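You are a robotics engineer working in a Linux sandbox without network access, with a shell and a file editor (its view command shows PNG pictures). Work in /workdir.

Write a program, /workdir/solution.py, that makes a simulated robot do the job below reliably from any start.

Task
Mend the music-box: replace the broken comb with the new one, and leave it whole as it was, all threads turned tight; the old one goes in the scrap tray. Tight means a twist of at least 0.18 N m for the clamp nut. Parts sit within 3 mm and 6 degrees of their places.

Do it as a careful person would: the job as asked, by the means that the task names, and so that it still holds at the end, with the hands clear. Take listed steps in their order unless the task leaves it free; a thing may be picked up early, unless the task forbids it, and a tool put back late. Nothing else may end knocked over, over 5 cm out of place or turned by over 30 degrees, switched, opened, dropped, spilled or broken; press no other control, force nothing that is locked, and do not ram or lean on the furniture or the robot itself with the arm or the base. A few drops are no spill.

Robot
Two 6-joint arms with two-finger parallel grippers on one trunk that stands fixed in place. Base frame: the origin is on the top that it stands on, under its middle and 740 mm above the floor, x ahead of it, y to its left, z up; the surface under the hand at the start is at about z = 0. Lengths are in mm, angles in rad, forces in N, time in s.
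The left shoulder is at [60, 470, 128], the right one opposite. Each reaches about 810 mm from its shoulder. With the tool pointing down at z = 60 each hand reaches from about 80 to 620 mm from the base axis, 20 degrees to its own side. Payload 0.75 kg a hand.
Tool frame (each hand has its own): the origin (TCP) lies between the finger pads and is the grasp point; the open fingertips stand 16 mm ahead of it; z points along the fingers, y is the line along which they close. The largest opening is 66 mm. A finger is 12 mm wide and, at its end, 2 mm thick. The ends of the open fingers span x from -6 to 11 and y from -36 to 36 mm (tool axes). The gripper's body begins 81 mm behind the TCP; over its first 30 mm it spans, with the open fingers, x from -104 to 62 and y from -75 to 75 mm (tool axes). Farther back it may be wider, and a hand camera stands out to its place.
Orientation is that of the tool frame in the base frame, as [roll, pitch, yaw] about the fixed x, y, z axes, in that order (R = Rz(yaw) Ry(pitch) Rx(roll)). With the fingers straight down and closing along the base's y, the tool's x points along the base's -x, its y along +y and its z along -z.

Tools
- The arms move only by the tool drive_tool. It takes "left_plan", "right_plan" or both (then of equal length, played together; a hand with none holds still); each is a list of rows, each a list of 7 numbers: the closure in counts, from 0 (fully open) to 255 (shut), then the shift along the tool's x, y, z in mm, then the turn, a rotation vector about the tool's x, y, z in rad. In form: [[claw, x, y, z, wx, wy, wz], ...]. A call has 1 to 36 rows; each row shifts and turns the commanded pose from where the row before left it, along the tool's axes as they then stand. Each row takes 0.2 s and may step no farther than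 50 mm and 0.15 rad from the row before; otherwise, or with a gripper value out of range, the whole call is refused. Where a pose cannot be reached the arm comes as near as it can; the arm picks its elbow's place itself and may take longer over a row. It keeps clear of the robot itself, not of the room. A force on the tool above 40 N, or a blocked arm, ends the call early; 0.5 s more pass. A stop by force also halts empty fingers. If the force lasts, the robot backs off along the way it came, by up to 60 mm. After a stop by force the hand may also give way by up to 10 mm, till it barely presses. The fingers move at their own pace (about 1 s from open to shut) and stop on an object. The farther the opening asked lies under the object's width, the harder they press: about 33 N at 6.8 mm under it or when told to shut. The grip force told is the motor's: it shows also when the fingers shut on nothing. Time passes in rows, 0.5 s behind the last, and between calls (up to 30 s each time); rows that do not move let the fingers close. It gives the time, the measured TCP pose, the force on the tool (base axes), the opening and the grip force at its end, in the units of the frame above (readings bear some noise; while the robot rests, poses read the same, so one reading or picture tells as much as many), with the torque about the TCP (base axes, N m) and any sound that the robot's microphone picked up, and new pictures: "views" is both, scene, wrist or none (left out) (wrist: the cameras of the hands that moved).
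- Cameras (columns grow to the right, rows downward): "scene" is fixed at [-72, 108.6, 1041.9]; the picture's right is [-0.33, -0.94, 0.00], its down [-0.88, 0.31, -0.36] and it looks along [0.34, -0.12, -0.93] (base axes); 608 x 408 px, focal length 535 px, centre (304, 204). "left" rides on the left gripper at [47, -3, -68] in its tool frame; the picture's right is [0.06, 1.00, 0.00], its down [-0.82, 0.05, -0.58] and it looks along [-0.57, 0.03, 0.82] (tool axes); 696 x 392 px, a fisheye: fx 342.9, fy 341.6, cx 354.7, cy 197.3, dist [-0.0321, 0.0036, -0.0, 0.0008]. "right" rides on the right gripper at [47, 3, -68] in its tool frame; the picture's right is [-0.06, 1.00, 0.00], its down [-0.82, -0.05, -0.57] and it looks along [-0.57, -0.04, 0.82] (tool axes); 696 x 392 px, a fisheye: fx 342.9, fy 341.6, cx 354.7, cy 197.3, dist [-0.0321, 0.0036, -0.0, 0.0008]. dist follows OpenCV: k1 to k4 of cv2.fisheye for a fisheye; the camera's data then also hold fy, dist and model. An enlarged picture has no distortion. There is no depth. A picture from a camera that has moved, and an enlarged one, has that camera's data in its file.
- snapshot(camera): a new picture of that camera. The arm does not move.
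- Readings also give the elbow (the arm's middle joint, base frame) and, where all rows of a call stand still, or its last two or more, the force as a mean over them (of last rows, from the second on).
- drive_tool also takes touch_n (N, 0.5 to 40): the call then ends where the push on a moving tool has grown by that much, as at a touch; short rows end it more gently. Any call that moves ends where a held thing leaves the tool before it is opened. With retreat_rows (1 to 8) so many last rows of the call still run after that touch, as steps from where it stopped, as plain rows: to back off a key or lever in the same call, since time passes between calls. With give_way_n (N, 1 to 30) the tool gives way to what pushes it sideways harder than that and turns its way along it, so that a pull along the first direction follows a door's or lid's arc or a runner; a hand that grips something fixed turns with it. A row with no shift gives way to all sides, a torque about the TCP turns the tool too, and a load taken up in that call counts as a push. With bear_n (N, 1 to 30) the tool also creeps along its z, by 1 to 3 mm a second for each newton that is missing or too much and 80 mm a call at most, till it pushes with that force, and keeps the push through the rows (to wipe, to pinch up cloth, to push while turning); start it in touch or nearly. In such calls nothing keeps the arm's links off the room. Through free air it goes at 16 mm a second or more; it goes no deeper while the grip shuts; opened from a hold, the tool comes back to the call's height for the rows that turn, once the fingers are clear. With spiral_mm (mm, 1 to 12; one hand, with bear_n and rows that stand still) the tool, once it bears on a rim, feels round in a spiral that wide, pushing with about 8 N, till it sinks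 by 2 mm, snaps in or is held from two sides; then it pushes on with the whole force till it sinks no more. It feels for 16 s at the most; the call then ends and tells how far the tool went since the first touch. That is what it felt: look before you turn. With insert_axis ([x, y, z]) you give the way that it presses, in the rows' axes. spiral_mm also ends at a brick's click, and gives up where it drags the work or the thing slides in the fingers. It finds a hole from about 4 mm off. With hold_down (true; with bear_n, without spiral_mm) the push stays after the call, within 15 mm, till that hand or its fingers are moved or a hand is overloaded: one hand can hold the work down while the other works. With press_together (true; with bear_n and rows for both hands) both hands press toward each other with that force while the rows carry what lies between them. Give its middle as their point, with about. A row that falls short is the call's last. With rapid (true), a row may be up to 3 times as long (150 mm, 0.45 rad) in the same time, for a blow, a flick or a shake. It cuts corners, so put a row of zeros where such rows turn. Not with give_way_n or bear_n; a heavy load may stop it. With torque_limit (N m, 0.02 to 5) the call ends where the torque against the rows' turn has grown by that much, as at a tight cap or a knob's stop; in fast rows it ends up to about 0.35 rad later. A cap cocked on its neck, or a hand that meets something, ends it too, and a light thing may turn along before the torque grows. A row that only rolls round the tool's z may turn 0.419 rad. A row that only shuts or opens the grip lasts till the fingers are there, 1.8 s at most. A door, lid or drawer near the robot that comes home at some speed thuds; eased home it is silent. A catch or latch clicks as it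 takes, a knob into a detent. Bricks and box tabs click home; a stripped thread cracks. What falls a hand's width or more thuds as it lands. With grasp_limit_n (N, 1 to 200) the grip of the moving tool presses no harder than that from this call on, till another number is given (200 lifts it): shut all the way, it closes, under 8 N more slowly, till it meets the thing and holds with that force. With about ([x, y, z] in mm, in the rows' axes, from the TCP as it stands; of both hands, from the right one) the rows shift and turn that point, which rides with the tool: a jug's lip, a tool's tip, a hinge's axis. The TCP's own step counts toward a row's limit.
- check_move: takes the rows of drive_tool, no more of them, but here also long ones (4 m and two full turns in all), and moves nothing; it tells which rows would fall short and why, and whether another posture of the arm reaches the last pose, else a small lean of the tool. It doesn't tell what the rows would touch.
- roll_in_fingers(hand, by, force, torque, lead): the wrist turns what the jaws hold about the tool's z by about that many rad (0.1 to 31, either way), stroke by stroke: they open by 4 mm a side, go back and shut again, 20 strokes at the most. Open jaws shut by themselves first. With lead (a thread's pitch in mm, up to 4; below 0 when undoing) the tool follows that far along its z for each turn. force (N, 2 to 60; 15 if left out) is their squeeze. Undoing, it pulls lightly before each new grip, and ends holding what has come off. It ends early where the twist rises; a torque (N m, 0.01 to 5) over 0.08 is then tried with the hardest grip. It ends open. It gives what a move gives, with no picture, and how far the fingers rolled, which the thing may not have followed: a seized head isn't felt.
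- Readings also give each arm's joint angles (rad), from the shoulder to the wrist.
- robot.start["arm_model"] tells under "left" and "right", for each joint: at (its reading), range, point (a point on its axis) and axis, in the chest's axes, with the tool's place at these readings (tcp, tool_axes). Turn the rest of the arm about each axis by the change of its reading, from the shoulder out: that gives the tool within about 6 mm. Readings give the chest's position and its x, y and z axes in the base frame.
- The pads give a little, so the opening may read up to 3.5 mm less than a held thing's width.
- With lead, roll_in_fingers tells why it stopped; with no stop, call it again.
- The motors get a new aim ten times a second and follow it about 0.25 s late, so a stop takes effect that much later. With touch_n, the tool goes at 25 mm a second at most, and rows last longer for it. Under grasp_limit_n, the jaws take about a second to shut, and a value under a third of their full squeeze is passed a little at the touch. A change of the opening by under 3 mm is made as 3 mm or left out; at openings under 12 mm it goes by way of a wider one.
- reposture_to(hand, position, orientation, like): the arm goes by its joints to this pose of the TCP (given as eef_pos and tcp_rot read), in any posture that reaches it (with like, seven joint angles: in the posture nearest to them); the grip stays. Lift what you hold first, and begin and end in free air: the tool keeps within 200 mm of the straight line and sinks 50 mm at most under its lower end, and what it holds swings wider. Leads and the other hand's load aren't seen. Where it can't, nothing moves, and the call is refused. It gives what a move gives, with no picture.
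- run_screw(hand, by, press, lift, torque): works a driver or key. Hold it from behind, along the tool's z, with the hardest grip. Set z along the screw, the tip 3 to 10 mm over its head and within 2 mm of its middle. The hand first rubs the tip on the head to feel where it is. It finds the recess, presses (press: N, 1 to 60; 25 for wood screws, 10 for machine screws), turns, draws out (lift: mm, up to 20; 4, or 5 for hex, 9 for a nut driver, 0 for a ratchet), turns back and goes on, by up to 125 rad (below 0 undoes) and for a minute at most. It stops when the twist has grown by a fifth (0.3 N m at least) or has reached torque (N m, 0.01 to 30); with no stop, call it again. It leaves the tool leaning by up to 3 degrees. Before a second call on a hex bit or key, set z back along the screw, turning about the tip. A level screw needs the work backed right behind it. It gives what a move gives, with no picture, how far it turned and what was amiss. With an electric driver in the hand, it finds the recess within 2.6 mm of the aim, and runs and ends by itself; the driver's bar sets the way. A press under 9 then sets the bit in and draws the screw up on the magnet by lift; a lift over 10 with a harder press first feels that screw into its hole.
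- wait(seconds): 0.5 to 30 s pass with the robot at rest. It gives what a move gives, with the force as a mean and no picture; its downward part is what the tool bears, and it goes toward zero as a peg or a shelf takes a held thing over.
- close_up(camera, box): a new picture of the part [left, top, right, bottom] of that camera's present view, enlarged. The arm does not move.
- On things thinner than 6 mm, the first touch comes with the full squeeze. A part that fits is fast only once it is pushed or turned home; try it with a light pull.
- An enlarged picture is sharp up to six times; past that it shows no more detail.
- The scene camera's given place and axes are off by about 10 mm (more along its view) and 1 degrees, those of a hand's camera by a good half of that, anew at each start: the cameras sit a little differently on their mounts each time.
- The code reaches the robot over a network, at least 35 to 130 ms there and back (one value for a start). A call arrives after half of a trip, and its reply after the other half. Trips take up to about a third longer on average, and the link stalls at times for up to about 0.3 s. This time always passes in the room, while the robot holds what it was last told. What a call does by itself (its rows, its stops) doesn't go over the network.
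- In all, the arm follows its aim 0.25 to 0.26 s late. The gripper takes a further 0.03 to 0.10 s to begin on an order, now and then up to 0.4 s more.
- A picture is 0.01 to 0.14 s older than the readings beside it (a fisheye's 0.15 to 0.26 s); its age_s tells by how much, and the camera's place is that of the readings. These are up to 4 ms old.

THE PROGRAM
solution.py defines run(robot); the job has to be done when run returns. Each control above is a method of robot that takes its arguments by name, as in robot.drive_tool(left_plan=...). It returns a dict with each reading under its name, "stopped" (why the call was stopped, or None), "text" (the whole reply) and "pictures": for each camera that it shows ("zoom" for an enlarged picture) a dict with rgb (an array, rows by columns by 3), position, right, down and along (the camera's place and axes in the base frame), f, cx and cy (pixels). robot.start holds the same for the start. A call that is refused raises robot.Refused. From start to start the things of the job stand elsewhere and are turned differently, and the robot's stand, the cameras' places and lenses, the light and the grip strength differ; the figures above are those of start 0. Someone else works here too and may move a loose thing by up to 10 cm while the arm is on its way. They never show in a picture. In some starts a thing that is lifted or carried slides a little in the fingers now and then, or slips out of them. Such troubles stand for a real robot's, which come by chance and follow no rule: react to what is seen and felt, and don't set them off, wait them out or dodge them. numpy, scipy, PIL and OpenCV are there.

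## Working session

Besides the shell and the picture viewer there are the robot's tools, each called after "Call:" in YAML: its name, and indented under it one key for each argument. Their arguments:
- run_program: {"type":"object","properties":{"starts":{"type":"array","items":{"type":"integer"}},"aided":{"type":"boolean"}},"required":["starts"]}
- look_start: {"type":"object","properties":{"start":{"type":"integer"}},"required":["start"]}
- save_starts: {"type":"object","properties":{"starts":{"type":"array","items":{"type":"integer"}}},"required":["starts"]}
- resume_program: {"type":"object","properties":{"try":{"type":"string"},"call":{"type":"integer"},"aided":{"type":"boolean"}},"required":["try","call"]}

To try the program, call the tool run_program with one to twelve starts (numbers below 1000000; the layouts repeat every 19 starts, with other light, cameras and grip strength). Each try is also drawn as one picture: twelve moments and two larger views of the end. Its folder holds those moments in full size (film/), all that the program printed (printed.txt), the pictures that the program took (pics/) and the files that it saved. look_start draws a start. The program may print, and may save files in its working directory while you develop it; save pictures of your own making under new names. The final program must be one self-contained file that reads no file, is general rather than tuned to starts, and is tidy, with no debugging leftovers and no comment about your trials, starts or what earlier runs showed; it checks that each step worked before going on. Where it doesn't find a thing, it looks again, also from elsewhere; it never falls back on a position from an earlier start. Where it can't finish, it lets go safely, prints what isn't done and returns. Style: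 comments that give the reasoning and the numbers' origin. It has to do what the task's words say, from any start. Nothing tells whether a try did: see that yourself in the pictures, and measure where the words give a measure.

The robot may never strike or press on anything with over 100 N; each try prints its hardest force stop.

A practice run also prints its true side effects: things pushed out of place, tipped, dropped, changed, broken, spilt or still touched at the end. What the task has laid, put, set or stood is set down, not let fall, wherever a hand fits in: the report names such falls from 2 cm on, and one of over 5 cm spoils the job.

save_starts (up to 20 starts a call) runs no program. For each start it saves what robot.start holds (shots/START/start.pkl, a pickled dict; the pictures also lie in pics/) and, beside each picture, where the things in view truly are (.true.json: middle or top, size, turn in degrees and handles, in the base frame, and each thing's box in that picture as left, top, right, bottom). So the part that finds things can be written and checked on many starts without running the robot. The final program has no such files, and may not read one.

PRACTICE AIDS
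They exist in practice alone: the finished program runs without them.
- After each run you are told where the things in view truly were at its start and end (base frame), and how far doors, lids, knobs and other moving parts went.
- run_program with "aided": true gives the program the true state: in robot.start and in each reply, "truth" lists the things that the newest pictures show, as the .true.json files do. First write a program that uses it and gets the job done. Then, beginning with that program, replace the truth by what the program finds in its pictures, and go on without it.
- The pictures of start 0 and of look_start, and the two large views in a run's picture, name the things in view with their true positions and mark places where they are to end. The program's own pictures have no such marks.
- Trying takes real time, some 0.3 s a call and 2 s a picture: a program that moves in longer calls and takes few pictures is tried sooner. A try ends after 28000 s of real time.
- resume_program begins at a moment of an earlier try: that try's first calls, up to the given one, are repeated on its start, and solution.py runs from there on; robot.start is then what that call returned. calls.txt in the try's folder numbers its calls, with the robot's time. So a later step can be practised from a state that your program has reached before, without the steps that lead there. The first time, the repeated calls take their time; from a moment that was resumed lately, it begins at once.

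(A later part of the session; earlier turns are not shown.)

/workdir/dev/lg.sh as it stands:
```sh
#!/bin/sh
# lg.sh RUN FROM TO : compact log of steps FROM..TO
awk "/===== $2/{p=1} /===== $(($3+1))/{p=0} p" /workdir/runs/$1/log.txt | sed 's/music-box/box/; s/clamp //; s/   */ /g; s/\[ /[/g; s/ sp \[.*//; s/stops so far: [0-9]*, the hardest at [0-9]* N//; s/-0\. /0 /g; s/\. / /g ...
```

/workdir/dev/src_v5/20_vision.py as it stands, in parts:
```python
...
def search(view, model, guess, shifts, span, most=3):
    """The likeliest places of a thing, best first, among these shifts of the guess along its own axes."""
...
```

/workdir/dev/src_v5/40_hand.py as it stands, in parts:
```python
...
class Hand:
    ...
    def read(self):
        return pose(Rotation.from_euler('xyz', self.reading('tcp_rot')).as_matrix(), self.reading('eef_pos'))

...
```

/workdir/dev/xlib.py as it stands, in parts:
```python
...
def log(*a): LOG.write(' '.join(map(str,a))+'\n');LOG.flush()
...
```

```bash
cd /workdir; for s in 50 72 39; do grep -A1 UNDO runs/055_start$s/log.txt | cut -c1-170; done; sh dev/lg.sh 055_start44 5 5 | sed -n 20,75p
```

```text
UNDO left nut [-0.05 -0.07 -0.06 -0.04 -0.05] [[ 0.    0.02  0.04  0.06  0.07  0.09  0.11  0.13  0.16  0.18  0.2   0.22  0.25  0.26]
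 [-0.12 -0.12 -0.2  -0.22 -0.24 -0.25 -0.25 -0.23 -0.22 -0.2  -0.18 -0.19 -0.17 -0.17]]
--
UNDO right nut [-0.02  0.02  0.    0.    0.04] [[ 0.    0.01  0.04  0.06  0.09  0.1   0.13  0.15  0.16  0.18  0.19  0.21  0.23  0.24]
 [-0.14 -0.21 -0.19 -0.2  -0.12 -0.22 -0.08 -0.09 -0.14 -0.18 -0.18 -0.25 -0.27 -0.3 ]]
UNDO left nut [-0.05 -0.06  0.02 -0.03 -0.05] [[ 0.    0.02  0.05  0.07  0.09  0.11  0.13  0.14  0.15  0.18  0.2   0.22  0.24  0.27]
 [-0.22 -0.23 -0.18 -0.11 -0.19 -0.13 -0.14 -0.18 -0.22 -0.22 -0.28 -0.23 -0.19 -0.17]]
--
UNDO right nut [-0.06 -0.05 -0.07  0.   -0.07] [[ 0.    0.01  0.03  0.05  0.08  0.11  0.12  0.14  0.17  0.18  0.21  0.22  0.25  0.27]
 [-0.25 -0.29 -0.31 -0.29 -0.23 -0.22 -0.22 -0.19 -0.24 -0.21 -0.15 -0.2  -0.18 -0.18]]
UNDO left nut [ 0.   -0.03 -0.01  0.01 -0.02] [[ 0.    0.02  0.05  0.07  0.09  0.11  0.13  0.14  0.16  0.18  0.2   0.22  0.24  0.27]
 [-0.14 -0.16 -0.15 -0.1  -0.11 -0.1  -0.12 -0.1  -0.23 -0.21 -0.29 -0.21 -0.19 -0.19]]
--
UNDO right nut [ 0.03 -0.02  0.01  0.01 -0.01] [[ 0.    0.01  0.03  0.05  0.07  0.1   0.11  0.14  0.17  0.19  0.2   0.23  0.25  0.27]
 [-0.13 -0.26 -0.31 -0.21 -0.26 -0.16 -0.21 -0.13 -0.16 -0.18 -0.19 -0.1  -0.04 -0.07]]
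 #54 t=456 see r box 0.78 n=151 d [0 0.2 -0.3 0 -0.1 0 ] tcp [-62.4 -36.9 91.2]
 holes new comb [0.14 -0.84 31.7 0.14 -1.01 31.27] F [3.7 7.7 -1.2] T [-0.11 0.14 0.06] z 91.2
 #55 t=460 held r new comb 0.81 n=90 [0.2 0.1 -0.5 0.2 -2.1 0.1] gap 24.4
 #55 t=460 see r box 0.79 n=150 d [-0.1 0.1 -0.2 0 0 0 ] tcp [-63.3 -34.7 94.7]
 holes new comb [-0.61 1.49 34.97 -0.61 1.4 34.14] F [-1 -1.5 0.4] T [0.1 0.24 -0.03] z 94.7
 #56 t=464 held r new comb 0.79 n=88 [0.1 0 -0.5 -0.5 -2.3 0.2] gap 24.4
 #56 t=464 see r box 0.79 n=154 d [0.3 0.1 -0.2 0 0 0 ] tcp [-62.4 -36.6 89.7]
 holes new comb [0.38 -0.74 30.18 0.38 -0.6 29.96] F [-0.5 -0.8 0.6] T [0.04 0.22 -0.01] z 89.7
 [302 drive_tool] stopped in row 8 (right hand): TOUCH; CP now lies on the row's line, as far along as the tool got
 [303 drive_tool] stopped in row 4 (right hand): TOUCH; CP now lies on the row's line, as far along as the tool got
 [304 drive_tool] stopped in row 6 (right hand): TOUCH; CP now lies on the row's line, as far along as the tool got
 #57 t=471 held r new comb 0.79 n=88 [-0.1 0.1 -0.4 0.3 -1.5 0.1] gap 24.4
 #57 t=471 see r box 0.79 n=149 d [-0.2 0.1 0.2 -0.1 -0.1 0.1] tcp [-62.7 -35.9 88.7]
 holes new comb [0.15 -0.04 29.5 0.14 -0.13 30.49] F [-0.4 -0.6 -0.1] T [0.06 -0.12 -0.03] z 88.7
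 [307 drive_tool] the right tool went since the first touch: [-1.3, 1.1, -25.3] | stopped in row 2 (right hand): it sank and bears again, or is held from two si
 #58 t=477 held r new comb 0.70 n=78 [-0.2 0.1 -0.4 0.9 -1.3 -0.1] gap 24.4
 #58 t=477 see r box 0.77 n=124 d [0.5 0.2 -0.1 0.1 -0.1 0.2] tcp [-63.7 -36.2 63.2]
 holes new comb [-1.07 -0.31 4.08 -1.08 -0.37 5.12] F [-0.2 -1.1 0 ] T [0.12 0.04 -0.08] z 63.2
 #59 t=482 held r new comb 0.81 n=90 [0 0 -0.5 0.1 -1.4 0 ] gap 24.4
 #59 t=482 see r box 0.76 n=138 d [-0.6 -0.3 0 -0.1 -0.1 -0.2] tcp [-64.5 -36.6 87.8]
 holes new comb [-1.54 -0.97 28.72 -1.55 -0.74 30.36] F [0.5 3.9 -9.8] T [0.41 0.03 -0.04] z 87.8
 #60 t=486 held r new comb 0.81 n=90 [-0.2 0.1 -0.4 -0.1 -1.7 0.1] gap 24.4
 #60 t=486 see r box 0.81 n=162 d [-0.1 -0.2 0 -0.1 0 0 ] tcp [-64.7 -34.1 99.8]
 holes new comb [-2.43 1.84 40.23 -2.43 1.85 39.42] F [2.5 5.3 -0.6] T [0.06 0.03 0.03] z 99.8
 #61 t=490 held r new comb 0.83 n=92 [-0.2 0.1 -0.4 0.3 -1.8 0 ] gap 24.4
 #61 t=490 see r box 0.79 n=153 d [0 0.2 0.1 0 0 0 ] tcp [-62.2 -37 90.7]
 holes new comb [0.3 -0.82 31.3 0.3 -0.57 30.98] F [-0.5 -2.4 -2.3] T [-0.04 0.11 0.04] z 90.7
 #62 t=494 held r new comb 0.84 n=93 [-0.1 0 -0.4 -0.2 -2 0.1] gap 24.4
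 #62 t=494 see r box 0.77 n=153 d [0 -0.1 0 0 0 0 ] tcp [-62.7 -34.2 92.9]
 holes new comb [-0.36 1.73 33.24 -0.37 1.59 32.02] F [1.6 1.6 0.4] T [-0.08 0.27 0.02] z 92.9
 #63 t=499 held r new comb 0.86 n=95 [0 0.1 -0.4 -0.1 -2.1 0.1] gap 24.4
 #63 t=499 see r box 0.81 n=156 d [0.1 0.2 0.1 0 0 0.1] tcp [-62.8 -36.7 90.7]
 holes new comb [-0.13 -0.75 31.3 -0.13 -0.58 31.31] F [0.1 1.1 1.9] T [0 0.29 -0.06] z 90.7
 [325 drive_tool] stopped in row 34 (right hand): TOUCH; CP now lies on the row's line, as far along as the tool got
 #64 t=507 held r new comb 0.70 n=75 [-0.8 0.1 -0.5 0.4 -0.9 -0.1] gap 24.4
 #64 t=507 see r box 0.78 n=131 d [0.4 0.4 -0.2 0.1 0 0.1] tcp [-63.1 -37.3 62.7]
 holes new comb [-0.83 -0.94 3.56 -0.85 -0.34 5.09] F [-1.1 -1.4 -3.1] T [0.4 -0.11 0.07] z 62.7
 [328 drive_tool] the right tool went since the first touch: [0.8, 1.8, -0.2]
 #65 t=526 held r new comb 0.73 n=72 [-0.7 0 -0.3 0.2 -0.1 0 ] gap 24.4
 #65 t=526 see r box 0.76 n=120 d [0.1 0 0 0.1 0 0 ] tcp [-64.6 -35.8 62.6]
 holes new comb [-2.14 0.34 3.89 -2.18 -0.37 6.4 ] F [-4.2 -12.1 6.4] T [0.39 -0.1 0.04] z 62.6
 #66 t=531 held r new comb 0.76 n=75 [-0.3 0.1 -0.5 0.4 -0.5 0.1] gap 24.4
 #66 t=531 see r box 0.79 n=145 d [-0.4 -0.3 -0.3 -0.1 0 -0.1] tcp [-65.2 -36 79 ]
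 holes new comb [-2.02 -0.22 20.54 -2.12 -0.92 24.41] F [2.2 2 -10.1] T [0.48 0.07 0.02] z 79.0
 [334 drive_tool] stopped in row 4 (right hand): the held thing left the tool; CP is now the measured one
!!!! Trouble: the new comb has slipped out of the right hand.
 #68 t=541 see r box 0.60 n=263 d [-1 -1.7 -5.4 -0.9 0.4 -0.7] tcp [-28.8 -18.2 197.9]
 #68 fallen r new comb | 0.87 p0 [275 -99 56.] h-72 t13 | 0.87 p0 [275 -100 55.] h-72 t13 | 0.87 p0 [275 -99 56.] h-72 t13
 #69 t=547 see r box 0.58 n=249 d [-0.1 0 -0.3 0.1 -0.2 0.2] tcp [-25.6 -15.4 170 ]
 #69 fallen r new comb | 0.81 p0 [275 -100 55.] h-73 t13 | 0.81 p0 [275 -100 55.] h-73 t13 | 0.55 p0 [277 -100 49.] h107 t4
 #70 t=558 see r box 0.69 n=296 d [0.7 -2.9 4.2 0.4 0.5 -0.3] tcp [123.5 -44.5 205.9]
 #70 t=558 part r new comb 0.38 n=37 [0 0.4 18.2 -2.8 3.3 -0.1]
 #71 t=562 see r box 0.79 n=253 d [2.9 1.5 -0.3 0 1.2 -0.5] tcp [30.4 -15.8 199.6]
 #71 t=562 part r new comb 0.13 n=18 [0 0 15.3 -0.8 3 0.2]
 #72 t=564 see r box 0.84 n=171 d [1.3 -1.3 -0.2 0.5 0.3 0 ] tcp [-36.1 8.4 197.6]
 #72 t=564 part r new comb 0.05 n=6 [-0.1 0.1 10.1 -0.6 0.5 -0.1]
```

```bash
cd /workdir && sh dev/lg.sh 055_start44 5 5 | sed -n 76,260p | grep -vE "see r box|holes" | cut -c1-130 | head -70; grep "truth" runs/055_start44/log.txt | grep "new comb" | sed 's/.*new comb/new comb/' | cut -c1-60 | uniq | tail -5; ls runs/055_start44/pics | sed -n 68,76p
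```

```text
 #73 t=568 part r new comb 0.16 n=21 [0.3 0.7 20.5 -2.7 4.1 0 ]
 #74 t=571 part r new comb 0.10 n=11 [1.1 0.8 32.6 -3 -0.1 0.2]
!!!! Trouble: the new comb is not where it was.
 #75 fallen r new comb | 0.80 p0 [274 -97 59.] h-72 t14 | 0.80 p0 [274 -97 59.] h-72 t14 | 0.80 p0 [274 -97 59.] h-72 t14
 #76 fallen r new comb | 0.83 p0 [274 -97 59.] h-73 t14 | 0.82 p0 [274 -97 59.] h-73 t14 | 0.82 p0 [274 -97 59.] h-73 t14
 #77 t=588 part r new comb 0.09 n=12 [0 0.2 20.4 -1 3.6 0.2]
 #78 t=591 part r new comb 0.11 n=16 [0.2 -0.1 20.9 -0.4 3.1 -0.1]
 #79 t=594 part r new comb 0.03 n=4 [0 0 19.7 -0.2 0.3 0 ]
 #80 t=597 part r new comb 0.22 n=26 [0.1 0.6 20.3 -3.3 3.6 -0.2]
 #81 t=600 part r new comb 0.17 n=16 [0 0.2 33.3 -3.6 0.8 -0.2]
!!!! Trouble: the new comb is not where it was.
 #82 fallen r new comb | 0.85 p0 [273 -96 59.] h-72 t14 | 0.85 p0 [273 -96 59.] h-72 t14 | 0.85 p0 [273 -96 59.] h-72 t14
 #83 fallen r new comb | 0.80 p0 [274 -96 58.] h-72 t14 | 0.80 p0 [274 -96 58.] h-72 t14 | 0.80 p0 [274 -96 58.] h-72 t14
 #84 t=616 part r new comb 0.14 n=17 [0.1 0.2 20.5 -1.1 4.4 0.1]
 #85 t=619 part r new comb 0.06 n=10 [0 0 20.2 -1.4 2.4 0.2]
 #86 t=622 part r new comb 0.01 n=3 [0 0 16.1 -0.1 0 0 ]
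 #87 t=625 part r new comb 0.07 n=12 [0.1 0.3 20.4 -1.2 3.4 0.2]
 #88 t=628 part r new comb 0.08 n=9 [0 0.2 32.6 -3.7 1 -0.2]
!!!! Trouble: the new comb is not where it was.
 #89 fallen r new comb | 0.84 p0 [273 -96 59.] h-72 t14 | 0.84 p0 [273 -96 59.] h-72 t14 | 0.84 p0 [273 -96 59.] h-72 t14
 #90 fallen r new comb | 0.81 p0 [273 -96 59.] h-73 t14 | 0.81 p0 [273 -96 59.] h-73 t14 | 0.80 p0 [273 -96 59.] h-72 t14
 #91 t=650 part r new comb 0.21 n=23 [0.2 0.2 21.2 -1.5 5.3 0.1]
 #92 t=653 part r new comb 0.28 n=31 [0.3 0.1 20.2 -1 5.5 0 ]
 #93 t=656 part r new comb 0.40 n=31 [0.2 0 20.5 -2.5 5 0.1]
 #94 t=659 part r new comb 0.48 n=29 [0 0.2 15.6 -2.5 0.1 0.4]
 #95 t=663 part r new comb 0.43 n=45 [0 0.7 12.5 -5.9 1.9 -0.5]
 #96 t=667 part r new comb 0.31 n=31 [0 0.8 13.7 -9 1 0.2]
 #97 t=671 part r new comb 0.32 n=35 [0.1 0.1 12.7 -1.6 1.5 0.1]
 #98 t=674 part r new comb 0.41 n=31 [0.2 0 19.3 -3.9 4.9 0.3]
 #99 t=677 part r new comb 0.29 n=32 [-0.1 1 19.1 -7.7 5.8 -0.8]
 #100 t=680 part r new comb 0.24 n=29 [0.3 0.1 19.8 -0.1 4.7 -0.2]
 #101 t=683 part r new comb 0.44 n=39 [0.1 0.1 19.7 -4.9 5.2 0.4]
 #102 t=686 part r new comb 0.23 n=27 [0 0.6 19.2 -5.3 5.6 0.2]
 #103 t=689 part r new comb 0.30 n=38 [0.2 0.3 19.8 -0.7 5.3 0 ]
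 #104 t=692 part r new comb 0.42 n=37 [0.1 0.1 19.6 -4.3 5.3 0.3]
 #105 t=695 part r new comb 0.17 n=21 [0.1 0.2 19.3 -5.1 5.6 0.4]
 #106 t=698 part r new comb 0.31 n=39 [0.2 0.3 19 -1.6 5.2 0 ]
 #107 t=701 part r new comb 0.39 n=35 [0.1 0.1 19.6 -3.6 5.2 0.3]
 #108 t=705 part r new comb 0.54 n=35 [0 0.2 16.8 -2 0.1 0.1]
 #109 t=708 part r new comb 0.50 n=51 [0 0.9 25.3 -8.9 1 -0.7]
 #110 t=712 part r new comb 0.37 n=38 [0.1 -0.2 26.7 -0.1 0.1 0 ]
 #111 t=716 part r new comb 0.30 n=41 [0.1 0.2 16.9 -2 4.3 -0.1]
 #112 t=718 part r new comb 0.39 n=40 [0 0.1 19.4 -3.6 5.1 0.3]
 #113 t=722 part r new comb 0.39 n=30 [0 0 15.4 -2 0.5 0.2]
 #114 t=725 part r new comb 0.25 n=31 [0.4 0.1 21.7 -2.3 2.1 0.1]
!!!! Trouble: the new comb is not where it was.
 #115 fallen r new comb | 0.86 p0 [275 -100 56.] h-72 t13 | 0.86 p0 [275 -100 56.] h-72 t13 | 0.86 p0 [275 -100 56.] h-72 t13
 #116 fallen r new comb | 0.83 p0 [275 -99 56.] h-73 t13 | 0.83 p0 [275 -99 56.] h-73 t13 | 0.83 p0 [274 -99 56.] h-73 t13
 #117 t=742 part r new comb 0.23 n=25 [0.2 0.2 21 -1.1 4.7 0.2]
 #118 t=745 part r new comb 0.30 n=33 [0.3 0.1 16.9 -1.9 4.5 0 ]
 #119 t=748 part r new comb 0.47 n=36 [0.1 0 19.6 -3.9 5.1 0.3]
 #120 t=751 part r new comb 0.35 n=37 [-0.1 0.9 19 -7.6 5.7 -0.8]
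 #121 t=754 part r new comb 0.31 n=40 [0.2 0.3 19.2 -0.9 5.3 0 ]
 #122 t=757 part r new comb 0.42 n=38 [0.1 0.1 19.7 -3.8 5.1 0.4]
 #123 t=760 part r new comb 0.25 n=28 [0 0.4 19 -6.2 5.6 0.2]
 #124 t=763 part r new comb 0.27 n=35 [0.2 0.3 19.4 -0.9 5.1 0 ]
 #125 t=766 part r new comb 0.28 n=28 [0.1 0.1 19.7 -2.8 4.9 0.3]
 #126 t=769 part r new comb 0.45 n=30 [0 0.1 16.5 -2 0.2 0.2]
 #127 t=772 part r new comb 0.53 n=53 [0 0.8 21.8 -8.4 3 -0.6]
 #128 t=777 part r new comb 0.19 n=22 [0.1 0.1 22.6 1.8 4.6 0.2]
 #129 t=780 part r new comb 0.32 n=41 [0.1 0.3 17.7 -0.7 4.5 -0.1]
 #130 t=783 part r new comb 0.44 n=38 [0.1 0 19.3 -4.3 5 0.5]
 #131 t=786 part r new comb 0.24 n=27 [0.1 0.3 18.9 -5.7 5.6 0.3]
 #132 t=789 part r new comb 0.30 n=38 [0.2 0.3 19.6 -0.4 5.2 -0.1]
 #133 t=792 part r new comb 0.41 n=36 [0.1 0 19.5 -4 5 0.4]
 #134 t=795 part r new comb 0.52 n=52 [-0.1 0.7 19 -7.7 5.7 -0.9]
 #135 t=799 part r new comb 0.22 n=24 [0 0.3 18.6 -8.4 5.4 0.4]
 #136 t=802 part r new comb 0.29 n=35 [0.2 0.2 19.1 -0.2 5.2 -0.2]
 #137 t=805 part r new comb 0.41 n=35 [0.1 0 19.6 -4.2 5.2 0.3]
 #138 t=808 part r new comb 0.50 n=50 [0 1 18.8 -7.9 5.6 -1 ]
new comb', [386.0, -351.0, 5.0], 5.0, 0), ('clamp bar', [256
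new comb', [386.0, -351.0, 5.0], 5.0, 0), ('clamp bar', [159
new comb', [279.0, -99.0, 64.0], -72.0, 14), ('broken comb',
230_right.png
238_right.json
238_right.png
244_left.json
244_left.png
247_left.json
247_left.png
250_left.json
250_left.png
```

```bash
cd /workdir && ls runs/055_start44/pics | grep png | awk -F_ '$1>=328 && $1<=346' | tr '\n' ' '; cat dev/mont.py
```

```text
329_right.png 332_right.png 335_right.png 338_right.png 341_right.png import cv2,numpy as np,sys
def mont(fs,out='/tmp/m0.png',cols=2,scale=1.0,label=True):
    ims=[]
    for f in fs:
        im=cv2.imread(f) if isinstance(f,str) else f
        if scale!=1: im=cv2.resize(im,None,fx=scale,fy=scale,interpolation=cv2.INTER_AREA if scale<1 else cv2.INTER_CUBIC)
        if label and isinstance(f,str):
            cv2.putText(im,f.split('/')[-1][:-4] if '/pics/' not in f else f.split('/')[-3]+'/'+f.split('/')[-1][:-4],(4,14),0,0.45,(255,0,255),1)
        ims.append(im)
    h=max(i.shape[0] for i in ims);w=max(i.shape[1] for i in ims)
    rows=(len(ims)+cols-1)//cols
    M=np.zeros((rows*h,cols*w,3),np.uint8)
    for k,i in enumerate(ims): M[k//cols*h:k//cols*h+i.shape[0],k%cols*w:k%cols*w+i.shape[1]]=i
    cv2.imwrite(out,M)
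if __name__=='__main__':
    mont(sys.argv[3:],cols=int(sys.argv[1]),scale=float(sys.argv[2]))
```

```bash
cd /workdir && P=runs/055_start44/pics; python dev/mont.py 2 1 $P/329_right.png $P/332_right.png $P/335_right.png $P/341_right.png
```

```text
(no output)
```

View /tmp/m0.png

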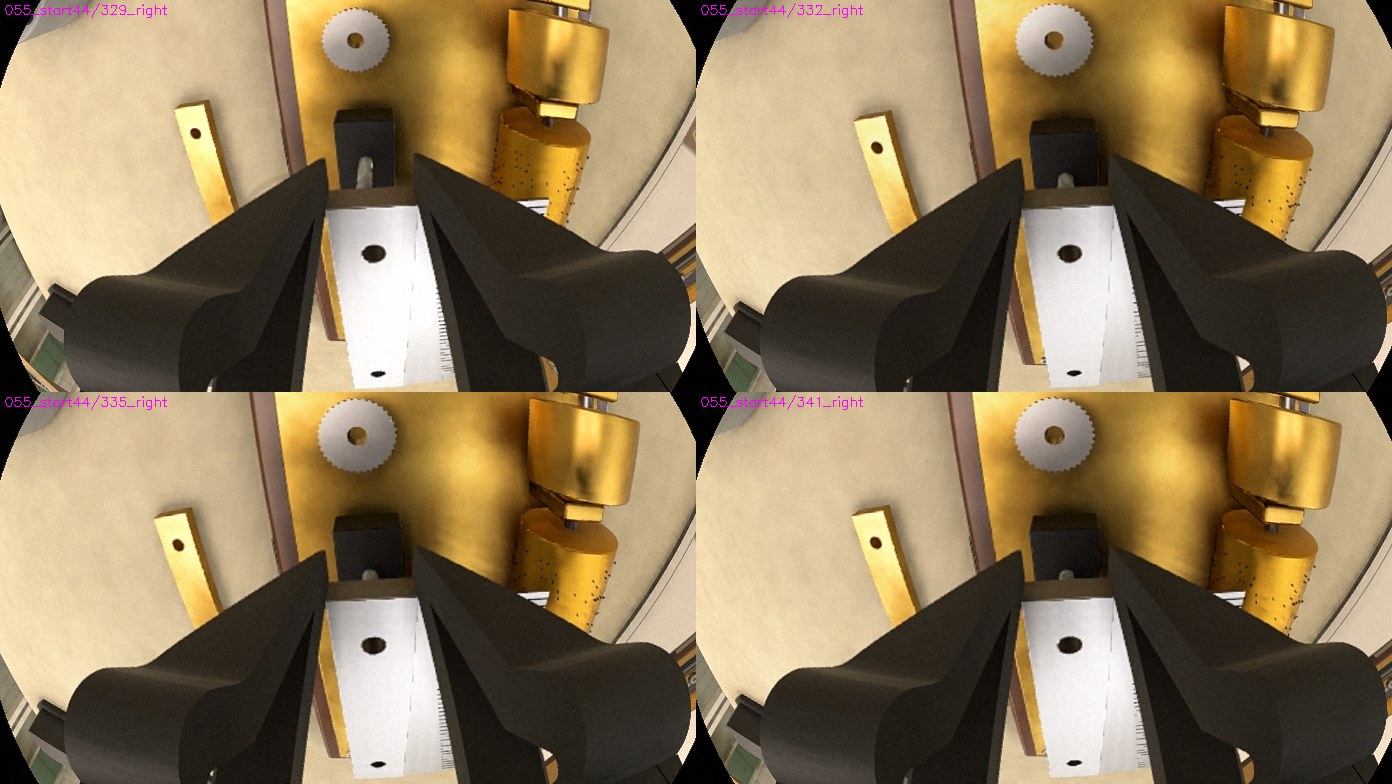

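```bash
cd /workdir && P=runs/055_start44/pics; L=$(ls $P | grep png | sort -n | sed -n '62p;67p;70p;73p;74p;75p'); echo $L; python dev/mont.py 2 1 $(for f in $L; do echo $P/$f; done)
```

```text
338_right.png 356_right.png 366_right.png 376_right.png 379_right.png 385_right.png
```

View /tmp/m0.png

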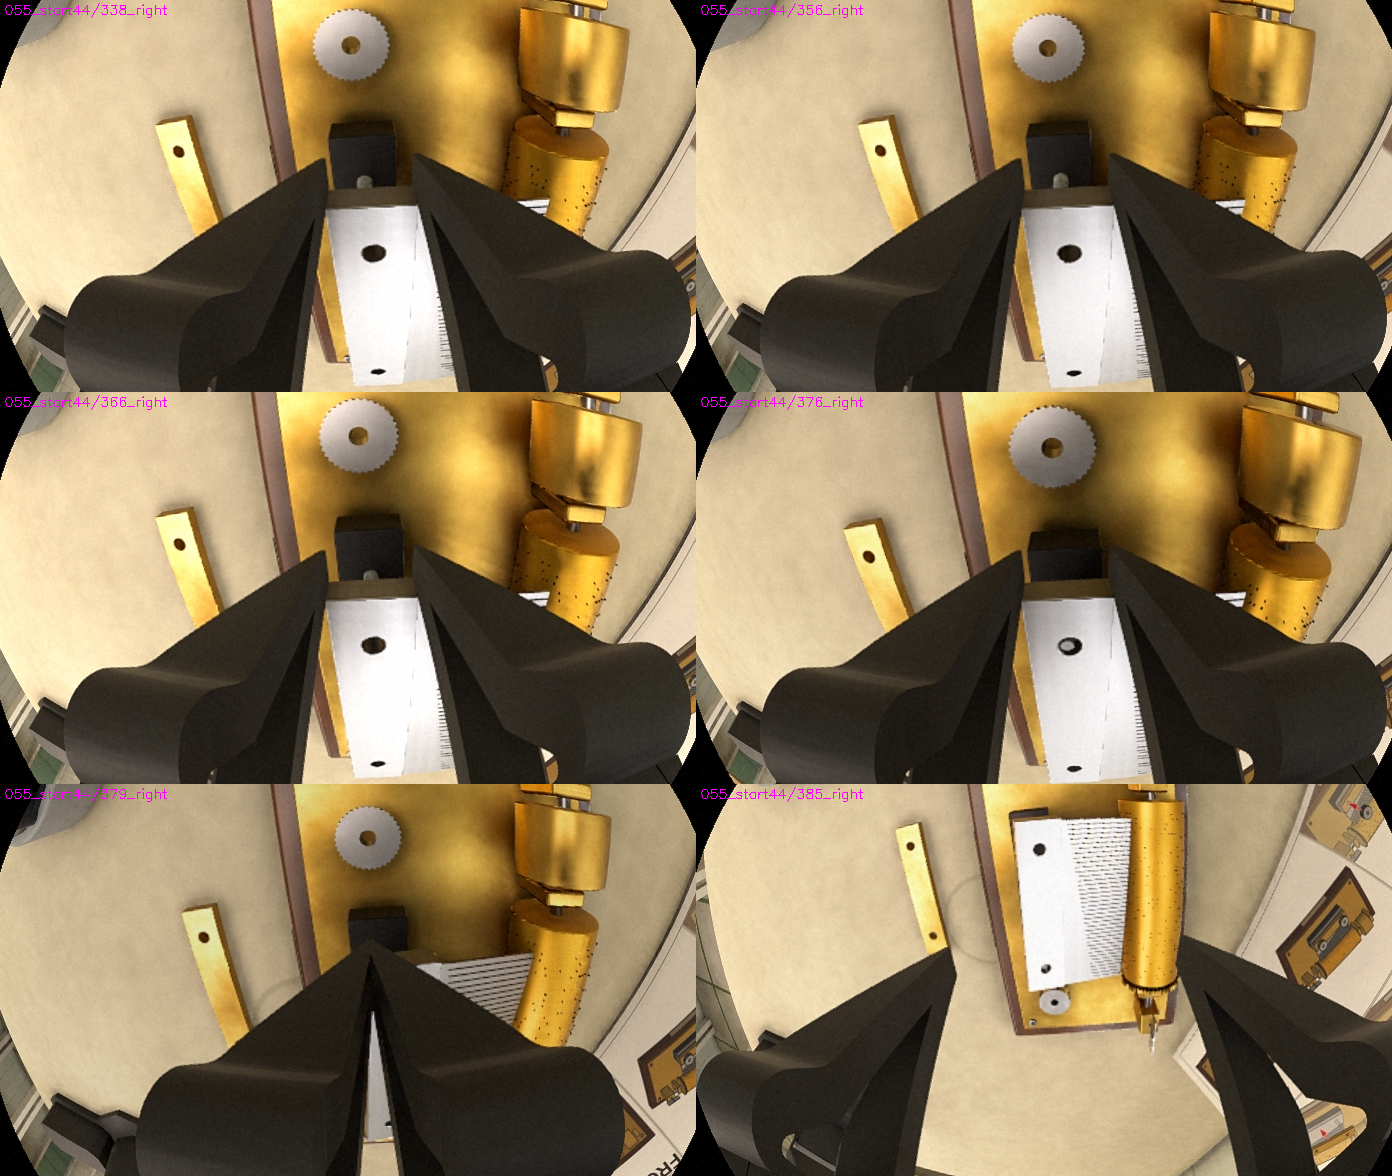

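```bash
cd /workdir && cat > dev/down.py <<'E'
import re,glob,sys,numpy as np
for f in sorted(glob.glob('runs/0[3-9]*/log.txt')):
    L=open(f).read().split('\n');out=[]
    for i,l in enumerate(L):
        m=re.match(r'  holes (new comb|clamp bar) \[(.*?)\]',l)
        if m:
            v=np.array(m.group(2).split(),float)
            top=26 if m.group(1)[0]=='n' else 16
            if v[[2,5]].mean()<top-2.5 and re.search(r'TOUCH|since the first',' '.join(L[i-4:i])): out.append(f'{m.group(1)[0]}{v[2]:.0f}/{v[5]:.0f}')
    if out: print(f[5:-8],*out)
E
python dev/down.py | cut -c1-110 | column -c 200
```

```text
bash: column: command not found
```

```bash
cd /workdir && python dev/down.py | cut -c1-90 | tr '\n' ';' | sed 's/_start/:/g'
```

```text
039:21 n1/-0 c-0/-2;039:22 n-0/1 c1/1;039:26 n-1/-1 c-2/-1;039:28 n1/0 c-1/-4;039:29 n5/4 n0/1 c-1/-1;039:30 n2/0 c-1/-2;039:35 n1/2 c-1/-2;039:37 n3/1 c1/0;045:15 n0/1;045:3 n1/1 c-2/-3;047:41 n22/23 n1/0 c0/-0;047:52 n0/-0 c-2/-1 c-2/0 c13/13 c-2/-1;047:53 n1/0 c-1/-0;048:0 n6/7 n3/4;048:11 n-0/-0;048:15 n0/0 c0/-0;048:2 n1/2;048:5 n2/0 c-0/-1;048:8 n0/1;051:2 c-2/-1;053:11 c-3/-4;055:39 c0/1;055:42 n0/1 c0/-1;055:44 n4/5 n4/5 n4/6;055:45 n1/-0 c-3/-1;055:47 n4/4 c-1/-1;055:48 n12/12 n3/0 c-4/-2;055:50 n1/0 c3/1;055:52 n1/0 c1/1;055:60 n16/17 n1/2 c-1/-2;055:72 n2/8 n2/2 c2/2;
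```

```bash
cd /workdir && cat > dev/raised.py <<'E'
import re,glob,sys,numpy as np,collections
R=collections.defaultdict(list)
for f in sorted(glob.glob('runs/0[345]*/log.txt')):
    if int(f[5:8])<39 or int(f[5:8]) in (40,41,42,43,45,48,49,50,51,52,53,54): continue
    L=open(f).read().split('\n');step=0;last={}
    for i,l in enumerate(L):
        if l.startswith('====='): step=int(l.split()[1])
        m=re.match(r'  #\d+ t=\d+ part . (.*?) ([\d.]+) n=\d+ \[(.*?)\]',l)
        if m and float(m.group(2))>.4:
            v=np.array(m.group(3).split(),float);n=m.group(1)
            if np.hypot(*v[:2])<3 and v[2]<10:
                if (n,step) in(('clamp bar',3),('broken comb',4)) or 'nut' in n and step<3: R['before '+n.split()[-1]].append(v)
                elif (n,step) in(('clamp bar',6),('new comb',5)) or 'nut' in n: R['after '+n.split()[-1]].append(v)
np.set_printoptions(precision=1,suppress=True)
for k,v in R.items():
    v=np.array(v);print(k,len(v),'z',np.percentile(v[:,2],[0,5,25,50,75,95,100]),'tilt',np.percentile(np.hypot(v[:,3],v[:,4]),[50,75,95,100]))
E
python dev/raised.py
```

```text
before nut 167 z [-0.4 -0.2  0.   0.2  0.3  1.   2.9] tilt [0. 0. 0. 0.]
before bar 92 z [-2.5 -1.8 -0.9 -0.3  0.   0.4  2.1] tilt [0.5 0.9 1.9 2.8]
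before comb 239 z [-3.2 -2.6 -0.2  0.1  0.5  1.2  3.1] tilt [0.7 1.2 3.8 4.3]
after comb 25 z [-1.  -0.8 -0.2  0.2  0.5  1.2  3.6] tilt [0.4 0.6 0.8 2.1]
after bar 20 z [-3.1 -2.2 -1.4 -0.6 -0.1  0.5  0.8] tilt [1.4 1.6 2.6 2.6]
after nut 173 z [-0.4 -0.2  0.   0.1  0.3  0.5  0.9] tilt [0. 0. 0. 0.]
```

```bash
cd /workdir && sh dev/lg.sh 055_start50 4 4 | cut -c1-135 | head -120
```

```text
===== 4 put the broken comb in the scrap tray
 #29 t=352 see l box 0.86 n=545 d [2.7 -0.8 -4 -0.2 -2.2 -0.6] tcp [-117.1 -38 201.6]
 #29 t=352 part l broken comb 0.83 n=77 [0 0.1 0 -0.9 -0.1 -0.1]
 #30 t=356 see l box 0.81 n=414 d [-1.9 1.3 -0.6 -0.2 0.2 0.6] tcp [-69.1 -32.8 108.2]
 #30 t=356 part l broken comb 0.75 n=67 [0.1 0.3 0.1 -0.7 0 -0.2]
 #31 t=360 see l box 0.69 n=360 d [-0.6 0.1 0.1 0.1 0.2 0.3] tcp [-69.8 -35 73.8]
 #31 t=360 part l broken comb 0.78 n=69 [0.1 0.4 0.1 -0.3 0.1 -0.2]
 #32 t=363 see l box 0.72 n=242 d [-0.1 0.2 0.2 0 0 0.2] tcp [-67.9 -34.7 61.9]
 #32 t=363 part l broken comb 0.74 n=65 [0.1 0.4 0.3 -1.1 0 -0.3]
 nestle broken comb [5.25 0.61 -2.68 -0.15 0.03 -0.46] F [0.7 -2.5 5.1] T [0.26 0.18 0 ] z 61.9
 #33 t=366 see l box 0.74 n=220 d [0 0.1 -0.4 0.1 0 0 ] tcp [-62.7 -34.2 59 ]
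 #33 t=366 part l broken comb 0.77 n=67 [-0.2 -0.1 -3.2 -0.1 -3.9 0.2]
 nestle broken comb [-1.34 2.01 -7.38 0.05 4.13 0.17] F [-3.4 12.1 -1 ] T [-0.29 -0.14 0 ] z 59.0
 #34 t=369 see l box 0.66 n=270 d [0.2 0.2 0.2 -0.1 -0.1 -0.1] tcp [-63.1 -33.2 57.2]
 #34 t=369 part l broken comb 0.71 n=63 [-0.2 -0.7 -2.9 -0.3 -3.8 -0.4]
 nestle broken comb [-1 2.99 -5.21 -1.09 -0.48 -0.5 ] F [3.5 -10 6 ] T [0.25 -0.05 0.04] z 57.2
 #35 t=372 see l box 0.73 n=301 d [0.1 0 0.1 0 0 0 ] tcp [-63.2 -32.8 57.4]
 #35 t=372 part l broken comb 0.69 n=62 [-0.2 -0.6 -2.8 -0.2 -3.7 -0.3]
 nestle broken comb [-0.89 3.4 -5.2 -0.36 -0.68 -0.24] F [-3.4 12.1 12.2] T [-0.38 -0.34 0.03] z 57.4
 #36 t=375 see l box 0.73 n=299 d [-0.1 0.1 -0.1 -0.1 0.1 0 ] tcp [-63.2 -32.9 57.3]
 #36 t=375 part l broken comb 0.72 n=64 [-0.2 -0.7 -3 -1 -3.7 -0.3]
 nestle broken comb [-0.93 3.07 -5.02 -1.19 -0.4 -0.17] F [-0.2 5.1 19.5] T [-0.24 -0.12 0.14] z 57.3
 #37 t=378 see l box 0.73 n=299 d [0.1 -0.1 0 0 -0.1 0 ] tcp [-63.2 -32.9 57.3]
 #37 t=378 part l broken comb 0.72 n=64 [-0.2 -0.7 -2.9 -0.8 -3.7 -0.2]
 nestle broken comb [-0.91 3.35 -5.11 -0.46 -0.07 0.06] F [-3.2 14.9 19.9] T [-0.51 -0.37 0.12] z 57.3
 #38 t=381 see l box 0.76 n=301 d [-0.1 0.1 0 0 0 0 ] tcp [-63.2 -32.5 57.1]
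 #38 t=381 part l broken comb 0.71 n=63 [-0.2 -0.7 -3 -0.9 -3.7 -0.2]
 nestle broken comb [-0.87 3.65 -4.88 -0.88 -0.37 -0.05] F [1.4 -1.6 35.1] T [-0.03 -0.28 0.15] z 57.1
 #39 t=384 see l box 0.75 n=296 d [0 -0.1 0.1 0 0.1 0 ] tcp [-63.2 -32.9 57.1]
 #39 t=384 part l broken comb 0.71 n=63 [-0.2 -0.7 -3 -1.2 -3.7 -0.2]
 nestle broken comb [-0.83 3.21 -4.82 -0.99 -0.41 -0.01] F [0 3.5 34.9] T [-0.13 -0.29 0.11] z 57.1
 [246 drive_tool] stopped in row 1 (left hand): the force on the tool passed its limit at 40 N (the readings are from after the stop); 
!!!! Trouble: the jaws shut to 33.0 mm on the broken comb.
 #40 t=394 see l box 0.88 n=542 d [2.8 -1 1.1 0 -0.2 -0.9] tcp [-117.9 -36.1 205.8]
 #40 t=394 part l broken comb 0.85 n=79 [0 -0.4 0.5 0.3 0.3 0.1]
 #41 t=397 see l box 0.84 n=400 d [-2.1 0.8 -1.5 -0.1 0.1 0.8] tcp [-68.9 -36.7 114.7]
 #41 t=397 part l broken comb 0.78 n=70 [0 -0.4 0.8 0 0.6 -0.1]
 #42 t=402 see l box 0.78 n=380 d [-0.5 0.3 0.4 0.2 0.2 0.2] tcp [-71.6 -35.1 74.7]
 #42 t=402 part l broken comb 0.80 n=70 [-0.1 -0.5 0.7 -0.1 0.5 -0.1]
 #43 t=406 see l box 0.75 n=355 d [0.2 -0.2 -0.3 -0.1 0 0 ] tcp [-68.3 -36.7 72.9]
 #43 t=406 part l broken comb 0.78 n=68 [-0.1 -0.5 0.8 0.1 0.6 -0.2]
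 #44 t=409 see l box 0.72 n=233 d [-0.2 0.3 0.2 0 -0.1 0 ] tcp [-67.7 -36.1 61.6]
 #44 t=409 part l broken comb 0.78 n=68 [0 -0.5 0.7 0.1 0.6 -0.2]
 nestle broken comb [4.97 0.18 -2.39 0.15 0.01 0.05] F [0.5 -1.4 4.4] T [0.3 0.04 0 ] z 61.6
 #45 t=412 see l box 0.75 n=245 d [-0.2 -0.3 -0.1 0 0 0.1] tcp [-62.1 -33.5 60.1]
 #45 t=412 part l broken comb 0.77 n=68 [-0.4 -1 -2.9 0.5 -3.6 0.4]
 nestle broken comb [-2 4.2 -8.06 0.22 3.17 0.44] F [-3.1 12.4 -0.8] T [-0.22 0.04 0.01] z 60.1
 #46 t=416 see l box 0.66 n=247 d [0 0.4 0.1 0 -0.1 -0.1] tcp [-63.1 -34.1 56.2]
 #46 t=416 part l broken comb 0.52 n=48 [-0.1 -0.2 -2.6 0.5 -3.1 0.1]
 nestle broken comb [0.2 2.27 2.79 -1.24 -3.93 -0.65] F [3.1 -8.2 1.7] T [0.04 -0.08 -0.02] z 56.2
 #47 t=418 see l box 0.67 n=161 d [-0.3 -0.5 0 0.1 0.2 0 ] tcp [-63.3 -35.3 57 ]
 #47 t=418 part l broken comb 0.52 n=48 [0.1 0 0.4 -0.8 1.7 -0.4]
 nestle broken comb [0.4 0.26 2.07 0 0.55 -0.65] F [-2.3 11.6 2.2] T [-0.36 -0.02 -0.01] z 57.0
 #48 t=422 see l box 0.68 n=179 d [0.3 0.2 0 0 0 -0.1] tcp [-62.9 -36.1 57.6]
 #48 t=422 part l broken comb 0.56 n=51 [0 -0.1 0.8 -1.8 1.2 -0.3]
 nestle broken comb [0.06 -0.4 1.44 0.58 0.26 -0.13] F [2.2 -0.2 -2.6] T [0.01 -0.14 0.04] z 57.6
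 #49 t=424 see l box 0.68 n=179 d [0 0 0 0.1 0 0.1] tcp [-62.9 -35.9 57.6]
 #49 t=424 part l broken comb 0.58 n=53 [0 0 0.9 -1.8 1.2 -0.4]
 nestle broken comb [0 -0.42 1.38 0.48 0.21 -0.12] F [2.9 -5.2 -0.2] T [0.17 0.14 0.09] z 57.6
 #50 t=426 see l box 0.66 n=171 d [-0.1 -0.1 0 0 0.1 0 ] tcp [-62.9 -35.4 57.5]
 #50 t=426 part l broken comb 0.64 n=46 [0.1 0.2 2.1 -1.4 0.3 -0.3]
 nestle broken comb [-0.01 -0.35 4.43 -1.46 0.02 0.06] F [4.6 -10.2 1.4] T [0.35 0.17 0.1 ] z 57.5
 #51 t=429 see l box 0.65 n=234 d [0.1 -0.1 0 -0.1 -0.2 -0.1] tcp [-60.8 -36 63.5]
 #51 t=429 part l broken comb 0.81 n=69 [0 -0.1 1.1 -0.4 0.7 -1 ]
 nestle broken comb [-2.05 -0.92 -4.56 1.14 -0.28 -0.68] F [-3.1 15.2 -1.6] T [-0.24 -0.21 -0.09] z 63.5
!!!! Trouble: the jaws shut to 25.7 mm on the broken comb.
 #52 t=440 see l box 0.86 n=547 d [2.6 0.1 1 0 -0.1 -0.9] tcp [-116 -33.4 205.8]
 #52 t=440 part l broken comb 0.86 n=80 [0 0.1 1 -0.4 0.4 -0.8]
 #53 t=444 see l box 0.79 n=404 d [-1.8 0.5 -1.3 0.1 0 0.7] tcp [-69.4 -34.8 115.1]
 #53 t=444 part l broken comb 0.78 n=71 [0.1 -0.1 1.4 -0.4 0.7 -1 ]
 #54 t=448 see l box 0.73 n=366 d [-0.7 0.3 0.4 0 0.2 0.2] tcp [-71 -34.1 74.3]
 #54 t=448 part l broken comb 0.71 n=63 [0 -0.1 1.1 -1.2 0.4 -1 ]
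 #55 t=452 see l box 0.73 n=356 d [0 -0.2 -0.1 -0.3 0 0.1] tcp [-70.8 -34.7 72.5]
 #55 t=452 part l broken comb 0.73 n=65 [0 -0.2 1.1 -1.2 0.4 -1 ]
 #56 t=455 see l box 0.75 n=243 d [-0.1 0 -0.3 0.3 0 0 ] tcp [-68.7 -34.1 61.1]
 #56 t=455 part l broken comb 0.78 n=69 [0.1 0 0.9 -0.2 0.7 -1.1]
 nestle broken comb [5.71 0.61 -1.92 -0.4 0.01 -0.39] F [1.2 -3.3 3.1] T [0.26 0.15 0.05] z 61.1
 #57 t=458 see l box 0.72 n=238 d [0 -0.2 0.1 -0.1 0 0 ] tcp [-62.2 -33.5 60.8]
 #57 t=458 part l broken comb 0.77 n=68 [-0.2 -0.5 -2.6 0.5 -3.4 -0.6]
 nestle broken comb [-1.87 2.54 -8.31 0.3 3.39 0.64] F [-4.1 13 -0.2] T [-0.23 -0.18 -0.06] z 60.8
 #58 t=462 see l box 0.71 n=296 d [0.1 0.5 0.1 -0.1 -0.2 -0.1] tcp [-63 -32.6 57.1]
 #58 t=462 part l broken comb 0.69 n=62 [-0.2 -0.6 -2.9 -0.4 -3.6 -0.4]
 nestle broken comb [-1.08 3.45 -4.8 -1.19 -0.22 -0.07] F [3.5 -10.3 5.2] T [0.27 -0.06 0.01] z 57.1
 #59 t=464 see l box 0.74 n=304 d [-0.1 0 0 0.1 0.1 0.1] tcp [-63.1 -32.5 57.2]
 #59 t=464 part l broken comb 0.80 n=70 [-0.2 -0.8 -3.1 -1.3 -3.7 -0.3]
 nestle broken comb [-0.98 3.44 -4.96 -1.57 -0.12 0.04] F [-2.9 10.4 8.2] T [-0.38 -0.29 0 ] z 57.2
 #60 t=467 see l box 0.75 n=302 d [0.1 0 0.3 0 0 0 ] tcp [-63.2 -32.5 57.3]
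 #60 t=467 part l broken comb 0.69 n=62 [-0.2 -0.8 -2.9 -1.3 -3.7 -0.1]
 nestle broken comb [-0.89 3.74 -4.97 -0.63 -0.46 0.04] F [-2 10.4 13.9] T [-0.45 -0.34 -0.01] z 57.3
 #61 t=470 see l box 0.66 n=250 d [0 0.1 -0.2 0 0 0 ] tcp [-63.4 -32.9 56.3]
 #61 t=470 part l broken comb 0.50 n=47 [-0.2 -0.4 -1.6 2 -3.2 0.5]
 nestle broken comb [-0.27 4.63 -3.02 2.91 -0.83 0.58] F [2.9 -4.8 22.9] T [0.04 -0.15 0.03] z 56.3
 #62 t=473 see l box 0.70 n=242 d [-0.7 0 -0.4 0 0.1 0.1] tcp [-63.1 -33.6 55.2]
 #62 t=473 part l broken comb 0.50 n=47 [-0.1 -0.3 -2.5 1.1 -3 0.3]
 nestle broken comb [0.26 3.05 3.84 -2.61 -3.56 -0.41] F [3.1 -7.9 18.1] T [0.1 0.05 0.12] z 55.2
 #63 t=476 see l box 0.69 n=161 d [0 -0.2 0.2 0.1 0 0 ] tcp [-62.9 -33.4 56.5]
 #63 t=476 part l broken comb 0.52 n=48 [0 -0.1 0 -0.9 1.5 -0.3]
 nestle broken comb [-0.01 2.29 2.54 -0.14 0.51 -0.76] F [1.5 8.1 15.7] T [-0.51 -0.22 0.07] z 56.5
!!!! Trouble: the jaws shut to 25.7 mm on the broken comb.
 #64 t=493 see l box 0.82 n=400 d [0.3 -1.3 -0.5 -0.6 0.2 -1.7] tcp [57.1 -90.9 213.9]
 #64 t=493 part l broken comb 0.85 n=72 [0 -0.2 -2 0.7 1.2 0.1]
 #65 t=496 see l box 0.74 n=366 d [-1.6 -0.2 -0.6 0.4 0.1 0.6] tcp [68.6 -37 103.1]
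 #65 t=496 part l broken comb 0.79 n=71 [0.1 -0.7 -0.8 0.6 0.6 0.1]
 #66 t=501 see l box 0.72 n=355 d [-0.4 0.3 0.2 -0.1 0 0.2] tcp [69.1 -34 74.7]
 #66 t=501 part l broken comb 0.74 n=66 [0.2 -0.8 -0.6 0.3 0.5 0.1]
 #67 t=505 see l box 0.70 n=349 d [0 -0.1 -0.1 0 0 0 ] tcp [68.6 -35.1 77.2]
 #67 t=505 part l broken comb 0.74 n=66 [0.2 -0.8 -0.7 0.4 0.5 0.1]
 #68 t=509 see l box 0.75 n=318 d [-0.1 0 0.1 0 0.1 0 ] tcp [68.1 -37.6 68 ]
 #68 t=509 part l broken comb 0.73 n=64 [0.2 -0.9 -0.8 0.3 0.5 -0.1]
 #69 t=513 see l box 0.77 n=353 d [0.1 0 0.2 0 0 0 ] tcp [68 -37.4 72.8]
 #69 t=513 part l broken comb 0.75 n=66 [0.2 -0.8 -0.7 0.3 0.6 0 ]
 #70 t=517 see l box 0.78 n=246 d [0.1 0 0 0 0 0.1] tcp [69.6 -37.3 63.2]
 #70 t=517 part l broken comb 0.73 n=64 [0.2 -0.9 -0.7 0.1 0.6 -0.1]
 nestle broken comb [6.88 0.18 -3.93 0.01 0.4 -0.15] F [3.1 -25.9 0.1] T [0.3 -0.05 -0.05] z 63.2
 #71 t=520 see l box 0.76 n=233 d [-0.3 0 0.2 0 0 0 ] tcp [61.9 -36 60.3]
 #71 t=520 part l broken comb 0.72 n=63 [0.1 -0.7 0.9 0.3 -0.3 0 ]
 nestle broken comb [-0.88 -0.63 -1.34 0.29 0.1 0.38] F [0.4 -9 -2.6] T [-0.22 -0.02 -0.01] z 60.3
 #72 t=523 see l box 0.76 n=241 d [0.1 0.4 -0.4 -0.2 0 0 ] tcp [62 -36.8 60.6]
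 #72 t=523 part l broken comb 0.72 n=63 [0.1 -0.7 0.7 -0.1 -0.3 0 ]
 nestle broken comb [-0.79 0.14 -1.66 -0.04 0.07 -0.11] F [-2.4 12.9 -2.9] T [-0.29 -0.04 -0.05] z 60.6
```

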